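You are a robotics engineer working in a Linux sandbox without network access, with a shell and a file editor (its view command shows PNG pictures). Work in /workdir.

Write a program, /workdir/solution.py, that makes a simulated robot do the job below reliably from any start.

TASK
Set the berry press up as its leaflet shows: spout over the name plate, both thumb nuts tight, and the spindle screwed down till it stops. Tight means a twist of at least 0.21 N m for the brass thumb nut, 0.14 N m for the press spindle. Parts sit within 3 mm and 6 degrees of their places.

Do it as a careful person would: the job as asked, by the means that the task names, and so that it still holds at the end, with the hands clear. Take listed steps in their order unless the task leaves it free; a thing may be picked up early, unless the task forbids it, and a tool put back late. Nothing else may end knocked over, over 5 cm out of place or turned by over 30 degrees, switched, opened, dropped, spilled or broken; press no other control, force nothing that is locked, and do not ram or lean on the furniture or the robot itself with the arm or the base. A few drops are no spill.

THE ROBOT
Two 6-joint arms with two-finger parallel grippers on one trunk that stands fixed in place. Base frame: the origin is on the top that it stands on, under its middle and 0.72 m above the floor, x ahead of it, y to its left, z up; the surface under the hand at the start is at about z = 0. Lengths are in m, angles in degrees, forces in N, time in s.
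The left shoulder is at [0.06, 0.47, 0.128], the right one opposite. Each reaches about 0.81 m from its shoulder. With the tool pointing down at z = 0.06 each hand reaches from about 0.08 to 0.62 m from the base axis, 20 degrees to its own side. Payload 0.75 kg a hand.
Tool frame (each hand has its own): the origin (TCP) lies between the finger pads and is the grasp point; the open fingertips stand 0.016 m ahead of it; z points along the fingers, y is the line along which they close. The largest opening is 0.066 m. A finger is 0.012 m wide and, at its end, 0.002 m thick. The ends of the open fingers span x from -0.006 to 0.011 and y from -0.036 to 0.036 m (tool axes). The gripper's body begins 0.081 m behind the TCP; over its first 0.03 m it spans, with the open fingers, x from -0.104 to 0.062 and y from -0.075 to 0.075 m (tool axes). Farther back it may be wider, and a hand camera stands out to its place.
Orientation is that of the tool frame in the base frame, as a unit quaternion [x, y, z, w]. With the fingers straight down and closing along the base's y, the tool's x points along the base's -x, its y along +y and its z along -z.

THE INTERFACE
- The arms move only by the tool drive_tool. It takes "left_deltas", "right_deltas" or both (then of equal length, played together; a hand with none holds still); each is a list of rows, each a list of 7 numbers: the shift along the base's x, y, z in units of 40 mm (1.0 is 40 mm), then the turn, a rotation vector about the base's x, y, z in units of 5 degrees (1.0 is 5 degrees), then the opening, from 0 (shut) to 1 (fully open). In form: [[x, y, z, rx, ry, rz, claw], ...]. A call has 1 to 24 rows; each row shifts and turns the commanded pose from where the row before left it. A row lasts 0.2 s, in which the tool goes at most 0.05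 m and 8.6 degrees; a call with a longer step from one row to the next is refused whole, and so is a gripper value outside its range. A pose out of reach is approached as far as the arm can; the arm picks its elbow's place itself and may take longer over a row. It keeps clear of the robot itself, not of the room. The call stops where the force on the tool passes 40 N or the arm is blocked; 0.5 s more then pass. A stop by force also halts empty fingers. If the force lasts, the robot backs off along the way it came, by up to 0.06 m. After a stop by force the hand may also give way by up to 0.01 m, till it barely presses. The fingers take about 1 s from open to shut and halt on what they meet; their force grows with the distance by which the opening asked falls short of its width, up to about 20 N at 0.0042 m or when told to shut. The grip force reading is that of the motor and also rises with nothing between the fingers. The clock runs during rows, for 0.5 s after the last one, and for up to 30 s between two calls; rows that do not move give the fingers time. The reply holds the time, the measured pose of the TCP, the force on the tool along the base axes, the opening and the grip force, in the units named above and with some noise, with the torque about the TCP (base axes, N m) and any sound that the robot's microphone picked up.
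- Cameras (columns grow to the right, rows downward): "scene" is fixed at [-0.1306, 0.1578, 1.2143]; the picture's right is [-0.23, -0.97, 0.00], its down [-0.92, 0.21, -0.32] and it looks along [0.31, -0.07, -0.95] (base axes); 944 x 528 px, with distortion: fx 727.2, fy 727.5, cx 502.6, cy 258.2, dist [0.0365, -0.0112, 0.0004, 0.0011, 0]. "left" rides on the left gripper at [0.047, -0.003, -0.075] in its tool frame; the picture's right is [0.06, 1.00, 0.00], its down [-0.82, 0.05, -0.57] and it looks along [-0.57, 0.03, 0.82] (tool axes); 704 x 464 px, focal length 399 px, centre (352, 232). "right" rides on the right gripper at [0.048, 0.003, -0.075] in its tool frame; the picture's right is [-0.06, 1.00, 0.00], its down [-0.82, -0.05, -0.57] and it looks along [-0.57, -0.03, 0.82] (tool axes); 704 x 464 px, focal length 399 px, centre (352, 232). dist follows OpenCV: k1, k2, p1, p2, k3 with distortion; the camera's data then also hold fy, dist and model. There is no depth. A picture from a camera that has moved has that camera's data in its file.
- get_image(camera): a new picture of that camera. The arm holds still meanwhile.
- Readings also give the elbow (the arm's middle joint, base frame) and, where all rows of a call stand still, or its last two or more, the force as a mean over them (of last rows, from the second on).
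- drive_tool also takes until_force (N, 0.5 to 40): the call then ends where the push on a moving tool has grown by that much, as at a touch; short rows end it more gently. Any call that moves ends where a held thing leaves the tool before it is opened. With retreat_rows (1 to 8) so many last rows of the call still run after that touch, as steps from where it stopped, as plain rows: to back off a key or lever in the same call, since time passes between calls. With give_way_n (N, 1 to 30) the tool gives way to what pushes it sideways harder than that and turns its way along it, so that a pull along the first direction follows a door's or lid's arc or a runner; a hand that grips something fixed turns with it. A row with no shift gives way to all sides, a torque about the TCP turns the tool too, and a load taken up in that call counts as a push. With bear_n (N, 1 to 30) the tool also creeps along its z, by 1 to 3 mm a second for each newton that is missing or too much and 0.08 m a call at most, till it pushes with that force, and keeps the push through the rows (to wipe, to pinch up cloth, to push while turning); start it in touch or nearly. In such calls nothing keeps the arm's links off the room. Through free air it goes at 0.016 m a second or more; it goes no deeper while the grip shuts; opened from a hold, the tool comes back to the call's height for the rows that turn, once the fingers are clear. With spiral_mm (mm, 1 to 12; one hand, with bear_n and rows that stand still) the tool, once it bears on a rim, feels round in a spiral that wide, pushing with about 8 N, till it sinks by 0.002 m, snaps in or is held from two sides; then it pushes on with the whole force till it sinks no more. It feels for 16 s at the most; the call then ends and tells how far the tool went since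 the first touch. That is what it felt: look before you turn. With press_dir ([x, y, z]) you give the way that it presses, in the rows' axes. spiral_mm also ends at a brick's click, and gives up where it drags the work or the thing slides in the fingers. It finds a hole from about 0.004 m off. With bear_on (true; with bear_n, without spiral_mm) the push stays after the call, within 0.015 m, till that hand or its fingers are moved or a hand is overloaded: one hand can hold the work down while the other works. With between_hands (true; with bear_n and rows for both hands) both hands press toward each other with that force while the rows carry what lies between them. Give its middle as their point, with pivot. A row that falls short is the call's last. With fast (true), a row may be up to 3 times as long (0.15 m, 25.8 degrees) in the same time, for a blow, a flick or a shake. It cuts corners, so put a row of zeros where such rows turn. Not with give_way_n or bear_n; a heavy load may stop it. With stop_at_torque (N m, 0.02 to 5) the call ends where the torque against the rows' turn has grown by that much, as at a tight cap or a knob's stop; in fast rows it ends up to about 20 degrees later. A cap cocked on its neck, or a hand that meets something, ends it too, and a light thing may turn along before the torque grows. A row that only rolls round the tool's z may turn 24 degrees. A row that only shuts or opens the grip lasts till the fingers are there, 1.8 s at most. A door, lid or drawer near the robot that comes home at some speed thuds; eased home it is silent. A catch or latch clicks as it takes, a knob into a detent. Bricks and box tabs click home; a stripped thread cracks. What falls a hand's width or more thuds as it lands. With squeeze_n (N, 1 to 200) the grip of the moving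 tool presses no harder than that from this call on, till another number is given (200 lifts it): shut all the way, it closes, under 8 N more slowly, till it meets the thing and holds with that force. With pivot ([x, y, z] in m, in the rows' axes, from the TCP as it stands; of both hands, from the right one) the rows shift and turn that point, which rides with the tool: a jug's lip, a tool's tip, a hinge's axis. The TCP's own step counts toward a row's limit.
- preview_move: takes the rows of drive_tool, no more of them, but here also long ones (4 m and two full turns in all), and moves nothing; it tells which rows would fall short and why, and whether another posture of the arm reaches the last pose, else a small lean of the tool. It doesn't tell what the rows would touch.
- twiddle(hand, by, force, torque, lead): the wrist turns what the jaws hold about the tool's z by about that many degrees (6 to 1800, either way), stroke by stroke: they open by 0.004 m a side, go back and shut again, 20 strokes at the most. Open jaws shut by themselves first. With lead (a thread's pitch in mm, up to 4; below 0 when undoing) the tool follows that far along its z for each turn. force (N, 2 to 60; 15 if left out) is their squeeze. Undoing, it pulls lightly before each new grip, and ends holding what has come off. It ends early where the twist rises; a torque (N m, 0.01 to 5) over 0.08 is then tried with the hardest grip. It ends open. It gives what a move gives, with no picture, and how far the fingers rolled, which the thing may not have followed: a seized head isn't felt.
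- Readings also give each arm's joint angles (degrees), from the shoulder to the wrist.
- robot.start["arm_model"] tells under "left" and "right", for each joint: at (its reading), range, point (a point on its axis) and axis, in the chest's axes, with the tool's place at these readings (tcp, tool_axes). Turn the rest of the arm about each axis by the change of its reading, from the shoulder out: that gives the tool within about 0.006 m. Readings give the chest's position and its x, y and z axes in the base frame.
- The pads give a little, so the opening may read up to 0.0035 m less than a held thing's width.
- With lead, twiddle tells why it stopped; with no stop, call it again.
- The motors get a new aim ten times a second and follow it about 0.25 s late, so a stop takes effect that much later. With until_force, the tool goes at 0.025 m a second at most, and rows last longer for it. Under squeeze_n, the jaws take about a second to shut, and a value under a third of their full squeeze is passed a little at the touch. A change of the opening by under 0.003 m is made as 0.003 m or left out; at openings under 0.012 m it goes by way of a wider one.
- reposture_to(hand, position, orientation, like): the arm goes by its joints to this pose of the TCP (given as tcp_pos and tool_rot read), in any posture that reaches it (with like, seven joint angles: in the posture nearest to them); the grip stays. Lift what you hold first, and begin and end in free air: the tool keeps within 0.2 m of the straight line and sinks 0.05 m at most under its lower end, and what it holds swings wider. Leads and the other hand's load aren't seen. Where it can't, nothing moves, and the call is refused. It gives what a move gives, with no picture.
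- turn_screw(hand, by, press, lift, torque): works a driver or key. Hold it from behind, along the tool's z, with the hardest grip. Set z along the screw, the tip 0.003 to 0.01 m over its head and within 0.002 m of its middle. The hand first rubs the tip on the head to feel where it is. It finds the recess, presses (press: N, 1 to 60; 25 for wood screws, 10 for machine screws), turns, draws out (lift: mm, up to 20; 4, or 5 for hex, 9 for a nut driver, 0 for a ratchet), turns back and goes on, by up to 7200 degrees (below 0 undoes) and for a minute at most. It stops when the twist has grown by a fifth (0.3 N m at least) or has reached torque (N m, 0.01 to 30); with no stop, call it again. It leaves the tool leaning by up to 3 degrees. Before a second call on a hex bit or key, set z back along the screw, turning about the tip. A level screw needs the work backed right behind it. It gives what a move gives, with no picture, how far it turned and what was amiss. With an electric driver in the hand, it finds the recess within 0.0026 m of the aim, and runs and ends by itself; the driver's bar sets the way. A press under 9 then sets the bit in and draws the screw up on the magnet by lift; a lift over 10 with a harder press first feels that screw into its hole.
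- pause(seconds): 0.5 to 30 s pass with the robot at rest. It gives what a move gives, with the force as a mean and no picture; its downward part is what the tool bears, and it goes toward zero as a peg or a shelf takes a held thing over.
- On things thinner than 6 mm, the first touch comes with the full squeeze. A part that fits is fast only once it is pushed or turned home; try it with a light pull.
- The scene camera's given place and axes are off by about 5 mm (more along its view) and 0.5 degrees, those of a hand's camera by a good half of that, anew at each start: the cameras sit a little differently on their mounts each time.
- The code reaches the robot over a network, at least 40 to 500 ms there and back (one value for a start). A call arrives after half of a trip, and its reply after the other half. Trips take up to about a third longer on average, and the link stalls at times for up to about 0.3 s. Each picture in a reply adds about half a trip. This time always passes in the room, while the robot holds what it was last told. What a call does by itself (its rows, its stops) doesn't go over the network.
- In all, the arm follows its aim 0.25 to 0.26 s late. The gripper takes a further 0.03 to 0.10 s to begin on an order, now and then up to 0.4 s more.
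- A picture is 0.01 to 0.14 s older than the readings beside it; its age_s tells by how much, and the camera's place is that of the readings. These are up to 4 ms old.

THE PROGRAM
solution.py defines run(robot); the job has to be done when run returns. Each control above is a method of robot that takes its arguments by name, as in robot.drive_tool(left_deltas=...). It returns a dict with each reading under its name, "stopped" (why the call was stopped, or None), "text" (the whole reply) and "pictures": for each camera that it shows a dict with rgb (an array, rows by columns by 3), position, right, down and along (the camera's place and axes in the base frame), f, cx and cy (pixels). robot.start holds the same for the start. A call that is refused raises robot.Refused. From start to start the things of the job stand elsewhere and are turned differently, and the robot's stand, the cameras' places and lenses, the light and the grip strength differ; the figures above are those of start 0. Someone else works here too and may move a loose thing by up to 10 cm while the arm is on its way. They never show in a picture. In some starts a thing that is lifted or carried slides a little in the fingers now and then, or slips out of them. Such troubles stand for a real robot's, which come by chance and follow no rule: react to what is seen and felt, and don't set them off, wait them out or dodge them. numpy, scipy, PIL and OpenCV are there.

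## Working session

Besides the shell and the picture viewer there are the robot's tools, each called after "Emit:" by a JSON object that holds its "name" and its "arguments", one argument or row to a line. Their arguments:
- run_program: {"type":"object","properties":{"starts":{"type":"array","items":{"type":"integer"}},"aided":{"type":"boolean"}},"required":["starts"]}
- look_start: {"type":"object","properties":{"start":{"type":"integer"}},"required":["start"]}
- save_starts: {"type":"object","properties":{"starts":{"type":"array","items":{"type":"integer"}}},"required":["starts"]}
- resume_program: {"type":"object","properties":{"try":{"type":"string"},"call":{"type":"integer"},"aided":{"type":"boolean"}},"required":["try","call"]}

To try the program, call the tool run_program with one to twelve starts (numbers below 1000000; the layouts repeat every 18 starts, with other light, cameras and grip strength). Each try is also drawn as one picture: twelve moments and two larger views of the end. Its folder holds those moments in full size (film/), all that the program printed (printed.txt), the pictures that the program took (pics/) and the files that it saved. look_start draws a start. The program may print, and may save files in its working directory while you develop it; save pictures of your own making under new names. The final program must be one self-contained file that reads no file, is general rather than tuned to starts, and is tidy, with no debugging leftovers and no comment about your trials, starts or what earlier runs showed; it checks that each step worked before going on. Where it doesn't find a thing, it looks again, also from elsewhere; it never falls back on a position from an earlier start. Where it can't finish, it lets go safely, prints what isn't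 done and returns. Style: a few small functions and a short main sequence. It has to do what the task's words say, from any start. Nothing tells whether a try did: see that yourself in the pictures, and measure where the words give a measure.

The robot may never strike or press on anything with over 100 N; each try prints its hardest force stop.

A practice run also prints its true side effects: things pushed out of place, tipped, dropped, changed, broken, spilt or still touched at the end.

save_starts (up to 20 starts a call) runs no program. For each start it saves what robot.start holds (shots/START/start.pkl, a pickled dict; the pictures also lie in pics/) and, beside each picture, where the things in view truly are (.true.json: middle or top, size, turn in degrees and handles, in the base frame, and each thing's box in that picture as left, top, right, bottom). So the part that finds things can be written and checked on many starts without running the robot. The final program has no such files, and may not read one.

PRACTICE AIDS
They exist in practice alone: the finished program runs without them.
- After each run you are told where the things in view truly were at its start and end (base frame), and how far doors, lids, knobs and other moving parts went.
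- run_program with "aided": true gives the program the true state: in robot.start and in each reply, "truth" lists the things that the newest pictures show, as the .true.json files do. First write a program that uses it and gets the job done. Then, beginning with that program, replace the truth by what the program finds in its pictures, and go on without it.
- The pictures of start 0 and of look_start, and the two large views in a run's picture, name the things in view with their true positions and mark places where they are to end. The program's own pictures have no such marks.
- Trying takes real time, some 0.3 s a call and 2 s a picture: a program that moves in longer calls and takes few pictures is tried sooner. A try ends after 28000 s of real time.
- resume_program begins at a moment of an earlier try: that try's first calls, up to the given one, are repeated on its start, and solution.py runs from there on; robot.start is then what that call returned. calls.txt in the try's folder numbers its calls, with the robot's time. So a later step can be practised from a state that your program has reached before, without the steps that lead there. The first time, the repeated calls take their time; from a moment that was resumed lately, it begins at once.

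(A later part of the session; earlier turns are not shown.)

View /workdir/tmp/sheet0.png

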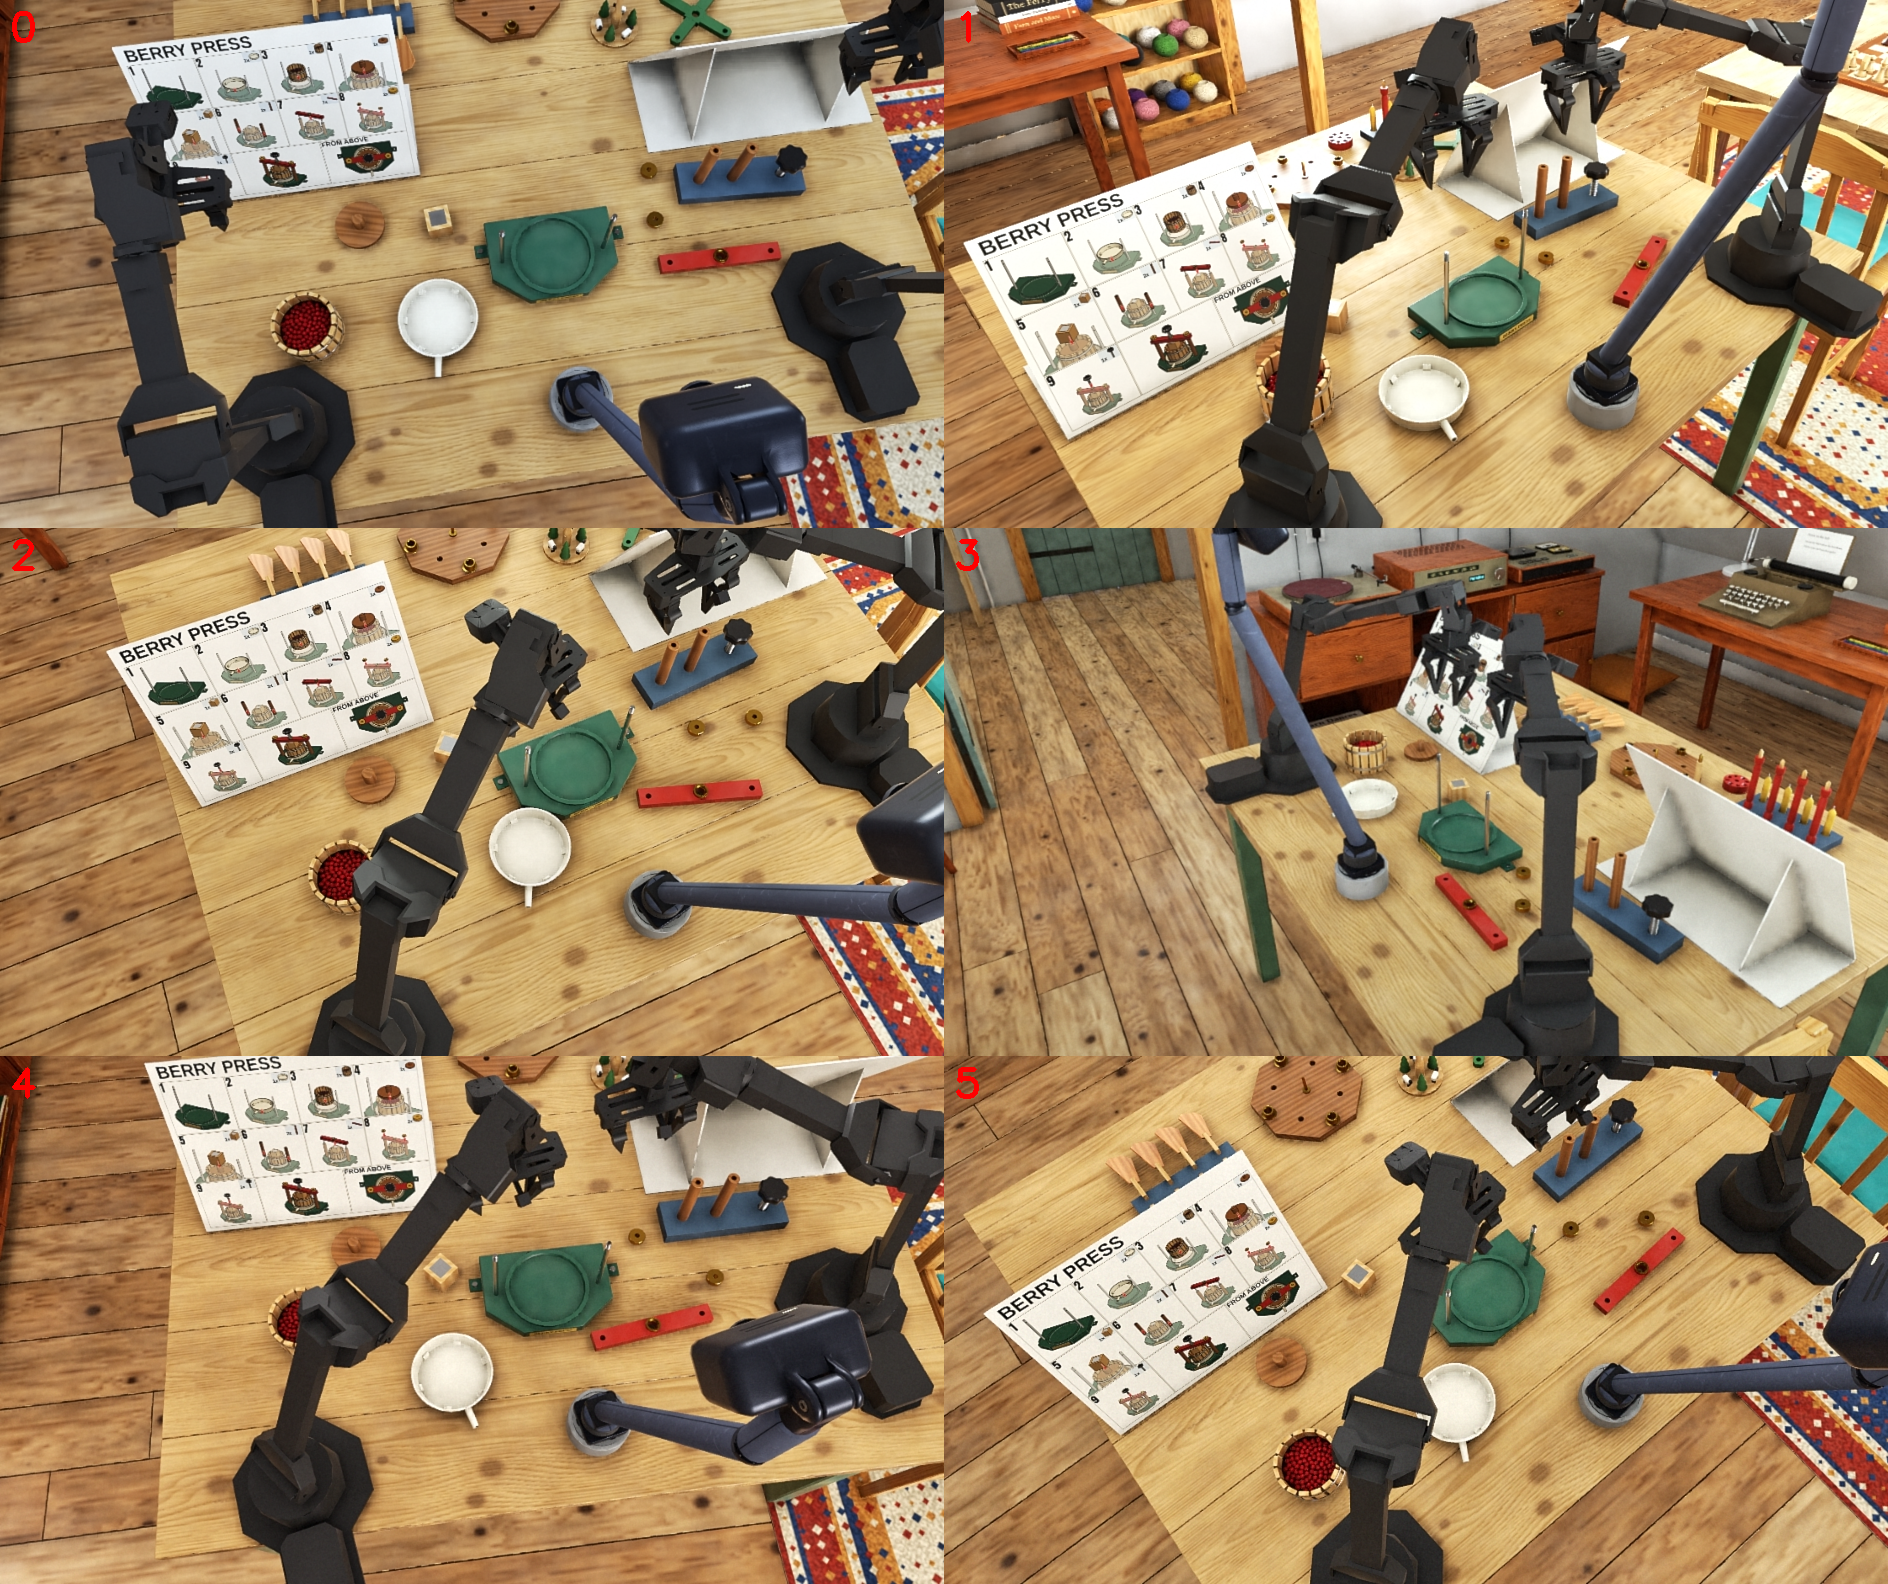

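View /workdir/tmp/sheet1.png

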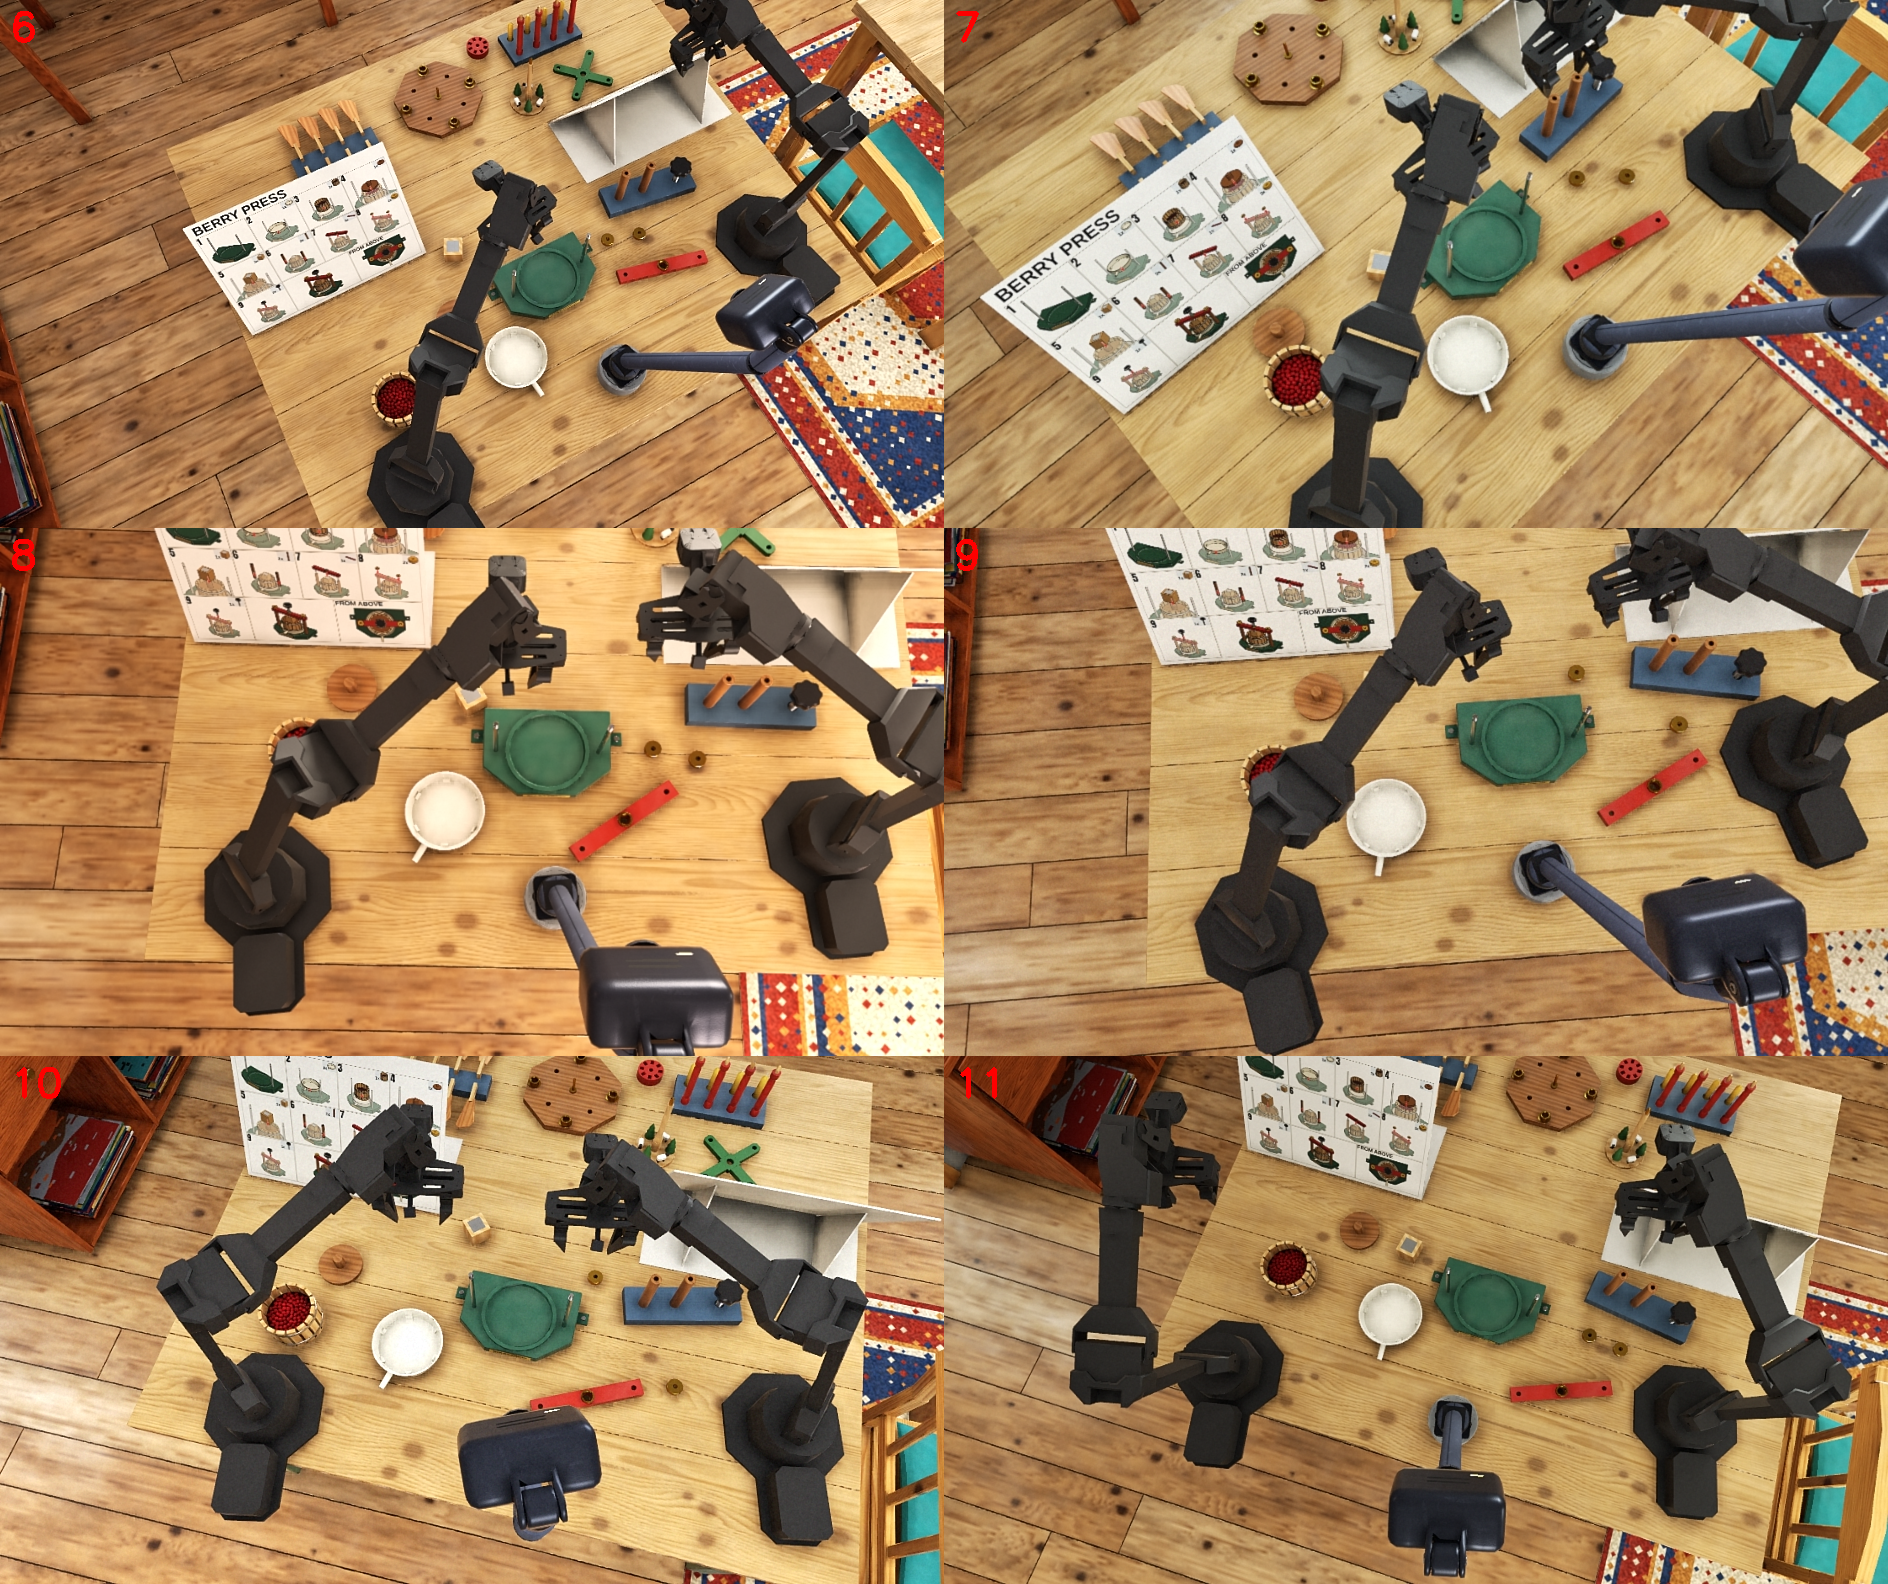

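View /workdir/tmp/sheet2.png

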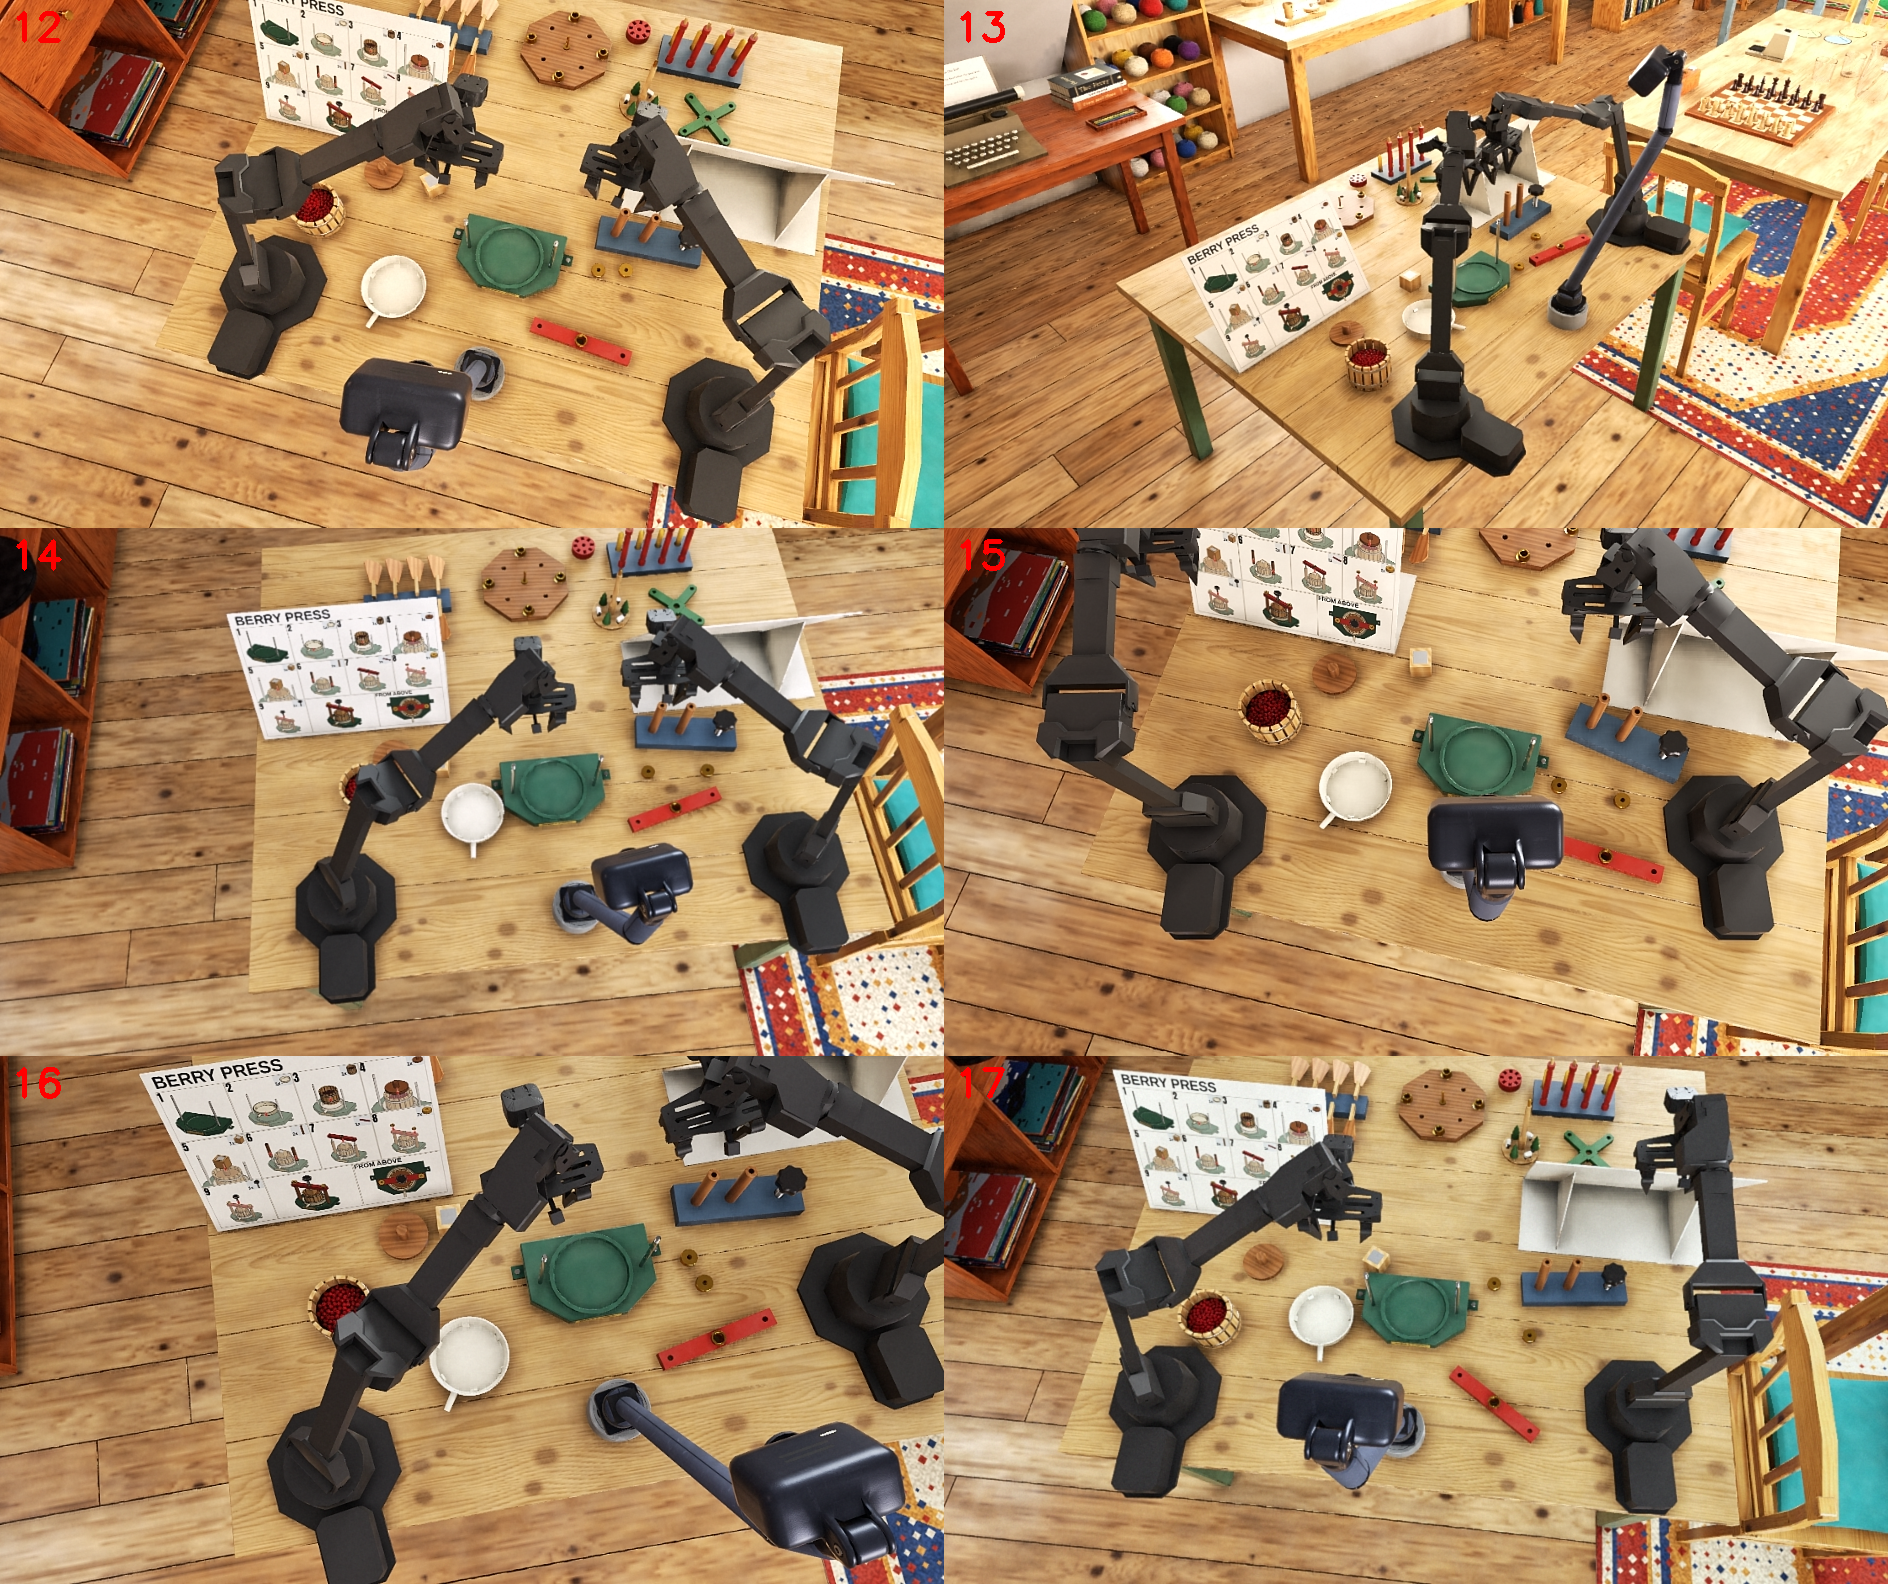

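```bash
cd /workdir; cat > tmp/head.py <<'E'
import numpy as np, cv2, pickle, os, time
from scipy.spatial.transform import Rotation as Rot
np.set_printoptions(precision=4, suppress=True, linewidth=200)
DOWN = Rot.from_quat([0,1,0,0])
def ori(yaw=0, pitch=0, roll=0):
    return Rot.from_euler('z',yaw,degrees=True)*Rot.from_euler('y',-pitch,degrees=True)*Rot.from_euler('x',roll,degrees=True)*DOWN
class Arm:
    def __init__(s, robot, side):
        s.robot, s.side = robot, side
        s.read(robot.start); s.claw=1.0
        s.cp, s.cr = s.p.copy(), s.r
    def read(s, rep):
        s.rep=rep
        s.p=np.array(rep[s.side+'_tcp_pos']); s.r=Rot.from_quat(rep[s.side+'_tool_rot'])
        s.f=np.array(rep[s.side+'_contact_force']); s.w=rep[s.side+'_width']
    def drive(s, rows, **k):
        rep=s.robot.drive_tool(**{s.side+'_deltas':[list(map(float,r)) for r in rows]}, **k); s.read(rep); return rep
    def go(s, p, r=None, step=0.03, turn=7, **k):
        r = s.cr if r is None else r
        d=np.array(p)-s.cp; w=(r*s.cr.inv()).as_rotvec(degrees=True)
        n=int(max(1,np.ceil(np.linalg.norm(d)/step),np.ceil(np.linalg.norm(w)/turn)))
        rows=[list(d/n/0.04)+list(w/n/5)+[s.claw]]*n
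        for i in range(0,n,24): rep=s.drive(rows[i:i+24],**k)
        s.cp, s.cr=np.array(p,float), r
        print(s.side,'go',s.cp,'err mm',(s.p-s.cp)*1e3,'rot',(s.r*r.inv()).as_rotvec(degrees=True),'F',s.f,'stop',rep['stopped'],'t',rep['clock'])
        return rep
E
cat tmp/head.py > solution.py; cat >> solution.py <<'E'
def run(robot):
    print(os.getcwd(), os.listdir('.'), [a for a in dir(robot) if a[0]!='_'])
    L=Arm(robot,'left'); R=Arm(robot,'right')
    rep=L.go([0.33,0.38,0.30],ori(0,15))
    print(rep['text']); print(rep.keys(), rep['pictures'].keys())
    rep=robot.get_image(camera='left'); print(rep['text']); print(rep.keys())
    for y in (0.50,0.40,0.30,0.22):
        for x,z in ((0.50,0.30),(0.45,0.20),(0.40,0.13)):
            L.go([x,y,z],ori(0,20)); robot.get_image(camera='left')
        L.go([0.40,y,0.30],ori(0,20))
    L.go([0.25,0.2,0.30],ori(0,0))
    L.go([0.18,0.0,0.30],ori(0,0)); robot.get_image(camera='left')
    L.go([0.25,0.0,0.28],ori(0,-15)); robot.get_image(camera='left')
    print(robot.preview_move(left_deltas=[[0,0,-1,0,0,0,1],[10,0,0,0,0,0,1]]))
E
```

```text
(no output)
```

Emit:
{"name": "run_program", "arguments": {
  "starts": [0],
  "aided": true
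}}

```text
start 0: the program ran to its end; ended at 33 s after 36 calls; force stops 0; side effects: none; picture: runs/003_start0/film.png
truly, at the start (base frame, m): juice pan middle [0.17, 0.199, 0.013], turned -102.0 degrees; slatted press drum middle [0.213, 0.406, 0.038], turned -96.0 degrees; pressing plate middle [0.386, 0.297, 0.018], turned -108.0 degrees; pressure block middle [0.355, 0.16, 0.02], turned -90.0 degrees; red yoke middle [0.181, -0.3, 0.012], turned -96.0 degrees; oak column middle [0.325, -0.305, 0.082], turned -99.0 degrees; oak column middle [0.316, -0.365, 0.082], turned -99.0 degrees; press spindle middle [0.303, -0.449, 0.047], turned -99.0 degrees; brass thumb nut middle [0.274, -0.213, 0.008], turned -94.0 degrees; brass thumb nut middle [0.369, -0.23, 0.008], turned -120.0 degrees; carousel leaflet middle [0.485, -0.46, 0.133], turned 85.0 degrees; spindle holder middle [0.314, -0.38, 0.023], turned -99.0 degrees; press leaflet middle [0.572, 0.376, 0.133], turned -95.0 degrees
truly, at the end (base frame, m): juice pan middle [0.17, 0.199, 0.013], turned -102.0 degrees; slatted press drum middle [0.213, 0.406, 0.038], turned -96.0 degrees; pressing plate middle [0.386, 0.297, 0.018], turned -108.0 degrees; pressure block middle [0.355, 0.16, 0.02], turned -90.0 degrees; red yoke middle [0.181, -0.3, 0.012], turned -96.0 degrees; oak column middle [0.325, -0.305, 0.082], turned -99.0 degrees; oak column middle [0.316, -0.365, 0.082], turned -99.0 degrees; press spindle middle [0.303, -0.449, 0.047], turned -99.0 degrees; brass thumb nut middle [0.274, -0.213, 0.008], turned -94.0 degrees; brass thumb nut middle [0.369, -0.23, 0.008], turned -120.0 degrees; carousel leaflet middle [0.485, -0.46, 0.133], turned 85.0 degrees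; spindle holder middle [0.314, -0.38, 0.023], turned -99.0 degrees
 0.5 -8.4] rot [0.8833 0.4157 0.2722] F [-1.8  2.  -2.7] stop None t 27.4
left go [0.25 0.2  0.3 ] err mm [ 4.1 -4.4 -7.1] rot [ 1.2605  0.1146 -0.1146] F [ 2.1 -2.8  0.2] stop None t 29.3
left go [0.18 0.   0.3 ] err mm [ 1.8  6.2 -4.4] rot [ 0.6875 -0.3438  0.1146] F [0.  1.7 0.5] stop None t 31.7
left go [0.25 0.   0.28] err mm [-59.    4.8   6.5] rot [  1.0395 -12.9372  -0.021 ] F [-1.1  1.6 -2.5] stop None t 32.6
{'stopped': None, 'text': 'left hand would fall short: row 2 (row 2: the arm is stretched; short by 0.316 m and 0.0 degrees; no clear posture reaches the last pose from here)', 'left hand would fall short': 'row 2 (row 2: the arm is stretched; short by 0.316 m and 0.0 degrees; no clear posture reaches the last pose from here)', 'truth': [{'name': 'juice pan', 'centre': [0.17, 0.199, 0.013], 'size': [0.134, 0.165, 0.027], 'yaw': -102.0, 'tilt': 0, 'foot_top_z': [0.0, 0.027]}, {'name': 'slatted press drum', 'centre': [0.213, 0.406, 0.038], 'size': [0.105, 0.105, 0.075], 'yaw': -96.0, 'tilt': 0, 'foot_top_z': [0.0, 0.075]}, {'name': 'pressing plate', 'centre': [0.386, 0.297, 0.018], 'size': [0.087, 0.087, 0.036], 'yaw': -108.0, 'tilt': 0, 'foot_top_z': [0.0, 0.036]}, {'name': 'pressure block', 'centre': [0.355, 0.16, 0.02], 'size': [0.042, 0.042, 0.04], 'yaw': -90.0, 'tilt': 0, 'foot_top_z': [0.0, 0.04]}, {'name': 'red yoke', 'centre': [0.181, -0.3, 0.012], 'size': [0.208, 0.03, 0.024], 'yaw': -96.0, 'tilt': 0, 'foot_top_z': [0.0, 0.024]}, {'name': 'oak column', 'centre': [0.325, -0.305, 0.082], 'size': [0.02, 0.02, 0.112], 'yaw': -99.0, 'tilt': 0, 'foot_top_z': [0.026, 0.138]}, {'name': 'oak column', 'centre': [0.316, -0.365, 0.082], 'size': [0.02, 0.02, 0.112], 'yaw': -99.0, 'tilt': 0, 'foot_top_z':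 [0.026, 0.138]}, {'name': 'press spindle', 'centre': [0.303, -0.449, 0.047], 'size': [0.051, 0.051, 0.086], 'yaw': -99.0, 'tilt': 0, 'foot_top_z': [0.004, 0.09]}, {'name': 'brass thumb nut', 'centre': [0.274, -0.213, 0.008], 'size': [0.03, 0.03, 0.015], 'yaw': -94.0, 'tilt': 0, 'foot_top_z': [0.0, 0.015]}, {'name': 'brass thumb nut', 'centre': [0.369, -0.23, 0.008], 'size': [0.03, 0.03, 0.015], 'yaw': -120.0, 'tilt': 0, 'foot_top_z': [0.0, 0.015]}, {'name': 'carousel leaflet', 'centre': [0.485, -0.46, 0.133], 'size': [0.42, 0.193, 0.265], 'yaw': 85.0, 'tilt': 0, 'foot_top_z': [0.0, 0.265]}, {'name': 'spindle holder', 'centre': [0.314, -0.38, 0.023], 'size': [0.22, 0.07, 0.046], 'yaw': -99.0, 'tilt': 0, 'foot_top_z': [0.0, 0.046]}], 'pictures': {}}
```

```bash
cd /workdir; ls runs/003_start0 runs/003_start0/pics | head -80; cut -c1-400 runs/003_start0/printed.txt | head -70; head -5 runs/003_start0/calls.txt | cut -c1-300
```

```text
runs/003_start0:
calls.txt
film
film.png
pics
printed.txt
solution.py

runs/003_start0/pics:
000_left.json
000_left.png
000_right.json
000_right.png
000_scene.json
000_scene.png
002_left.json
002_left.png
004_left.json
004_left.png
007_left.json
007_left.png
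009_left.json
009_left.png
012_left.json
012_left.png
015_left.json
015_left.png
017_left.json
017_left.png
020_left.json
020_left.png
023_left.json
023_left.png
025_left.json
025_left.png
028_left.json
028_left.png
031_left.json
031_left.png
033_left.json
033_left.png
038_left.json
038_left.png
040_left.json
040_left.png
/workdir/runs/003_start0 ['.link', 'solution.py', 'printed.txt', 'pics'] ['Refused', 'start']
left go [0.33 0.38 0.3 ] err mm [ 1.7 -1.4 -2.9] rot [0.2273 0.8637 0.0299] F [ 3.4 -1.1  2.5] stop None t 1.5
clock: 1.5
left_tcp_pos: [0.3317, 0.3786, 0.2971]
left_tool_rot: [0.0, 0.992, 0.002, 0.123]
left_contact_force: [3.4, -1.1, 2.5]
left_moment: [0.05, 0.07, 0.03]
left_width: 0.066
left_gripper_force: 0.0
left_joint angles: [22.6, -21.1, 0.0, 99.3, -5.7, 88.9, 22.0]
left_elbow: [0.011, 0.49, 0.4288]
right_tcp_pos: [0.2999, -0.4697, 0.3255]
right_tool_rot: [0.0, 1.0, -0.001, -0.003]
right_contact_force: [-0.1, -0.7, -0.5]
right_moment: [0.01, -0.09, 0.03]
right_width: 0.066
right_gripper_force: 0.1
right_joint angles: [0.2, -19.3, 0.0, 91.0, -0.1, 108.8, 0.1]
right_elbow: [0.017, -0.47, 0.4308]
left joints allow a turn about the tool's z of: [190.0, -150.0]
chest position: [0.0, -0.0001, 0.1282]
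chest axes: [[1.0, 0.0, 0.0], [0.0, 1.0, 0.0], [0.0, 0.0, 1.0]]
dict_keys(['stopped', 'text', 'clock', 'left_tcp_pos', 'left_tool_rot', 'left_contact_force', 'left_moment', 'left_width', 'left_gripper_force', 'left_joint angles', 'left_elbow', 'right_tcp_pos', 'right_tool_rot', 'right_contact_force', 'right_moment', 'right_width', 'right_gripper_force', 'right_joint angles', 'right_elbow', "left joints allow a turn about the tool's z of", 'chest position', 'ch
taken
dict_keys(['stopped', 'text', 'taken', 'truth', 'pictures'])
left go [0.5 0.5 0.3] err mm [-4.8 -3.  -2.2] rot [ 0.1526  0.661  -0.2058] F [-4.3 -0.3 -2.9] stop None t 3.6
left go [0.45 0.5  0.2 ] err mm [ 2.9  0.1 -6.7] rot [ 0.0398  1.5841 -0.2257] F [4.  0.1 1.2] stop None t 5.1
left go [0.4  0.5  0.13] err mm [ 0.8 -0.2 -5.5] rot [ 0.0398  1.3579 -0.2257] F [3.8 0.8 0.1] stop None t 6.5
left go [0.4 0.5 0.3] err mm [-0.5  0.4 -6.4] rot [-0.2058  0.661  -0.1526] F [-2.  -1.1 -3.2] stop None t 8.4
left go [0.5 0.4 0.3] err mm [-2.7 -0.3 -2.2] rot [-0.0398  0.3028  0.2258] F [-4.   0.1 -3.1] stop None t 9.9
left go [0.45 0.4  0.2 ] err mm [ 0.6  0.5 -8.3] rot [0.2987 1.3579 0.2853] F [4.4 0.  1. ] stop None t 11.5
left go [0.4  0.4  0.13] err mm [-2.4 -0.1 -4.8] rot [0.2986 1.2448 0.2853] F [ 2.8 -0.3 -0.3] stop None t 12.8
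left go [0.4 0.4 0.3] err mm [-0.9 -1.  -5.4] rot [0.1659 0.5481 0.3782] F [-1.4  1.2 -2.9] stop None t 14.7
left go [0.5 0.3 0.3] err mm [-2.5  3.  -4.5] rot [0.2258 0.3028 0.0398] F [-4.6  2.5 -4.1] stop None t 16.3
left go [0.45 0.3  0.2 ] err mm [  0.7   2.2 -13.9] rot [0.8827 1.3578 0.272 ] F [ 3.8 -1.9  1.4] stop None t 17.8
left go [0.4  0.3  0.13] err mm [-0.8  2.1 -7.3] rot [0.8634 1.113  0.3851] F [ 3.4 -1.2 -0.1] stop None t 19.1
left go [0.4 0.3 0.3] err mm [  0.7  -0.5 -12.4] rot [0.9031 1.     0.1592] F [-1.2  0.6 -2.6] stop None t 21.0
left go [0.5  0.22 0.3 ] err mm [-4.2  0.1 -5.9] rot [0.2988 0.3028 0.2855] F [-4.5  3.7 -4.9] stop None t 22.6
left go [0.45 0.22 0.2 ] err mm [  1.3  -1.2 -14.8] rot [1.2411 1.3578 0.2188] F [ 6.2 -3.6  1. ] stop None t 24.1
left go [0.4  0.22 0.13] err mm [  1.3   2.9 -12.1] rot [1.3349 1.113  0.3518] F [ 3.  -3.3  0.8] stop None t 25.4
left go [0.4  0.22 0.3 ] err mm [ 0.8  0.5 -8.4] rot [0.8833 0.4157 0.2722] F [-1.8  2.  -2.7] stop None t 27.4
left go [0.25 0.2  0.3 ] err mm [ 4.1 -4.4 -7.1] rot [ 1.2605  0.1146 -0.1146] F [ 2.1 -2.8  0.2] stop None t 29.3
left go [0.18 0.   0.3 ] err mm [ 1.8  6.2 -4.4] rot [ 0.6875 -0.3438  0.1146] F [0.  1.7 0.5] stop None t 31.7
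left go [0.25 0.   0.28] err mm [-59.    4.8   6.5] rot [  1.0395 -12.9372  -0.021 ] F [-1.1  1.6 -2.5] stop None t 32.6
{'stopped': None, 'text': 'left hand would fall short: row 2 (row 2: the arm is stretched; short by 0.316 m and 0.0 degrees; no clear posture reaches the last pose from here)', 'left hand would fall short': 'row 2 (row 2: the arm is stretched; short by 0.316 m and 0.0 degrees; no clear posture reaches the last pose from here)', 'truth': [{'name': 'juice pan', 'centre': [0.17, 0.199, 0.013], 'size'
1 1.5 s drive_tool
2 1.6 s get_image
3 3.6 s drive_tool
4 3.7 s get_image
5 5.1 s drive_tool
```

```bash
cd /workdir; cat > tmp/mont.py <<'E'
import sys, cv2, numpy as np
# usage: mont.py out cols scale rot files...
out,cols,sc,rot=sys.argv[1],int(sys.argv[2]),float(sys.argv[3]),int(sys.argv[4])
ims=[]
for f in sys.argv[5:]:
    im=cv2.imread(f)
    if rot: im=cv2.rotate(im,cv2.ROTATE_180)
    im=cv2.resize(im,None,fx=sc,fy=sc,interpolation=cv2.INTER_AREA if sc<1 else cv2.INTER_CUBIC)
    cv2.putText(im,f.split('/')[-1][:-4],(4,16),0,0.55,(255,0,255),2)
    ims.append(im)
h=max(i.shape[0] for i in ims); w=max(i.shape[1] for i in ims)
ims=[cv2.copyMakeBorder(i,0,h-i.shape[0],0,w-i.shape[1],0) for i in ims]
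while len(ims)%cols: ims.append(np.zeros_like(ims[0]))
cv2.imwrite(out,np.vstack([np.hstack(ims[i:i+cols]) for i in range(0,len(ims),cols)]))
E
P=runs/003_start0/pics; python3 tmp/mont.py tmp/m.png 2 1 1 $P/{012,015,020,023,025,031}_left.png
```

```text
(no output)
```

View /workdir/tmp/m.png

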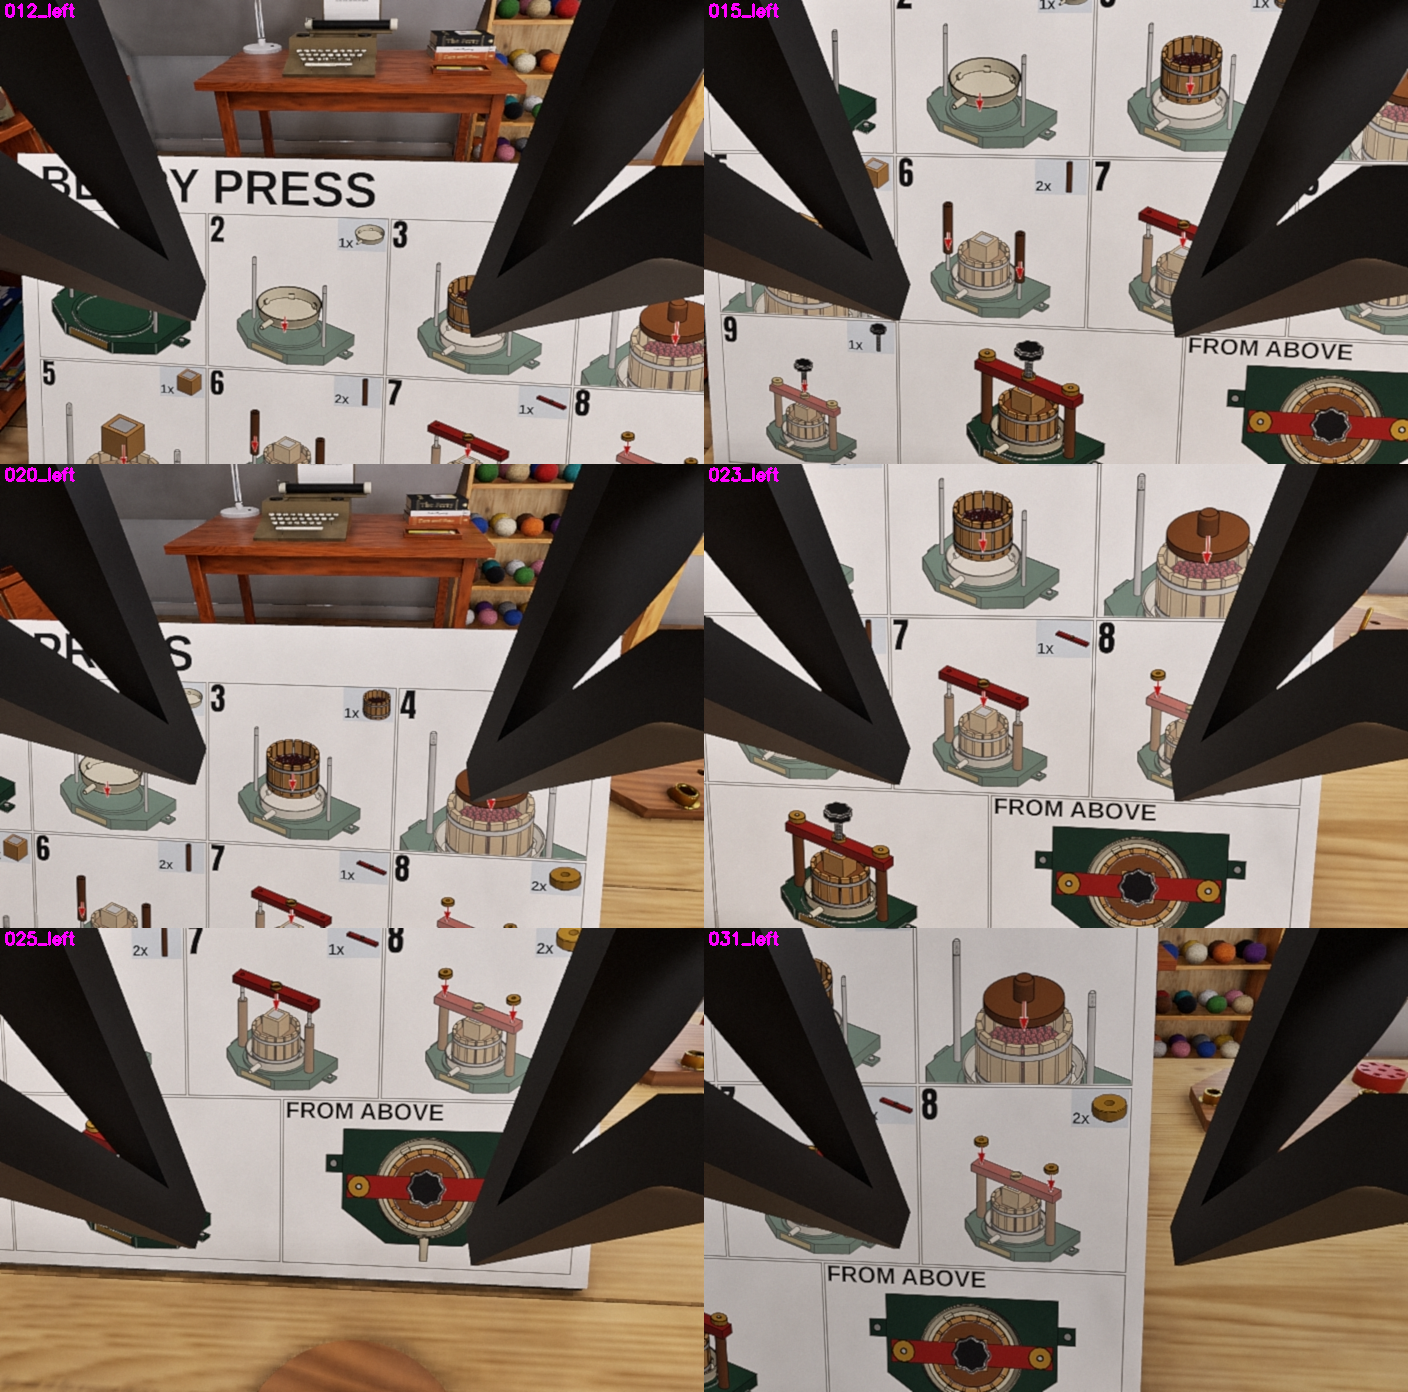

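```bash
cd /workdir; cat tmp/head.py > solution.py; cat >> solution.py <<'E'
def run(robot):
    L=Arm(robot,'left'); R=Arm(robot,'right')
    def see(A,tgt,yaw,pitch,dist):
        r=ori(yaw,pitch)
        A.go(np.array(tgt)+r.apply([0.047,0,-0.075])*dist/0.0885-r.apply([0.047,0,-0.075]),r)
        rep=robot.get_image(camera=A.side)
    L.go([0.3,0.3,0.3])
    see(L,[0.386,0.297,0.02],0,0,0.13)
    see(L,[0.355,0.16,0.03],0,0,0.12)
    L.go([0.25,0.2,0.25])
    see(L,[0.17,0.199,0.02],-60,0,0.2)
    see(L,[0.17,0.199,0.02],-90,-20,0.18)
    L.go([0.25,0.25,0.25],ori(0,0))
    see(L,[0.213,0.406,0.06],0,-15,0.2)
    L.go([0.25,0.25,0.3],ori(0,0))
    see(L,[0.25,-0.02,0.06],0,0,0.33)
    see(L,[0.25,-0.02,0.06],0,20,0.33)
    see(L,[0.25,-0.02,0.06],-70,0,0.33)
    L.go([0.25,0.3,0.3],ori(0,0))
    R.go([0.25,-0.3,0.3])
    see(R,[0.181,-0.3,0.02],0,-10,0.22)
    see(R,[0.274,-0.213,0.01],0,0,0.115)
    R.go([0.22,-0.3,0.2])
    see(R,[0.32,-0.34,0.1],0,10,0.22)
    see(R,[0.303,-0.449,0.07],0,20,0.16)
    R.go([0.2,-0.3,0.3],ori(0,0))
    see(R,[0.25,-0.12,0.17],0,10,0.15)
    robot.get_image(camera='scene')
E
```

```text
(no output)
```

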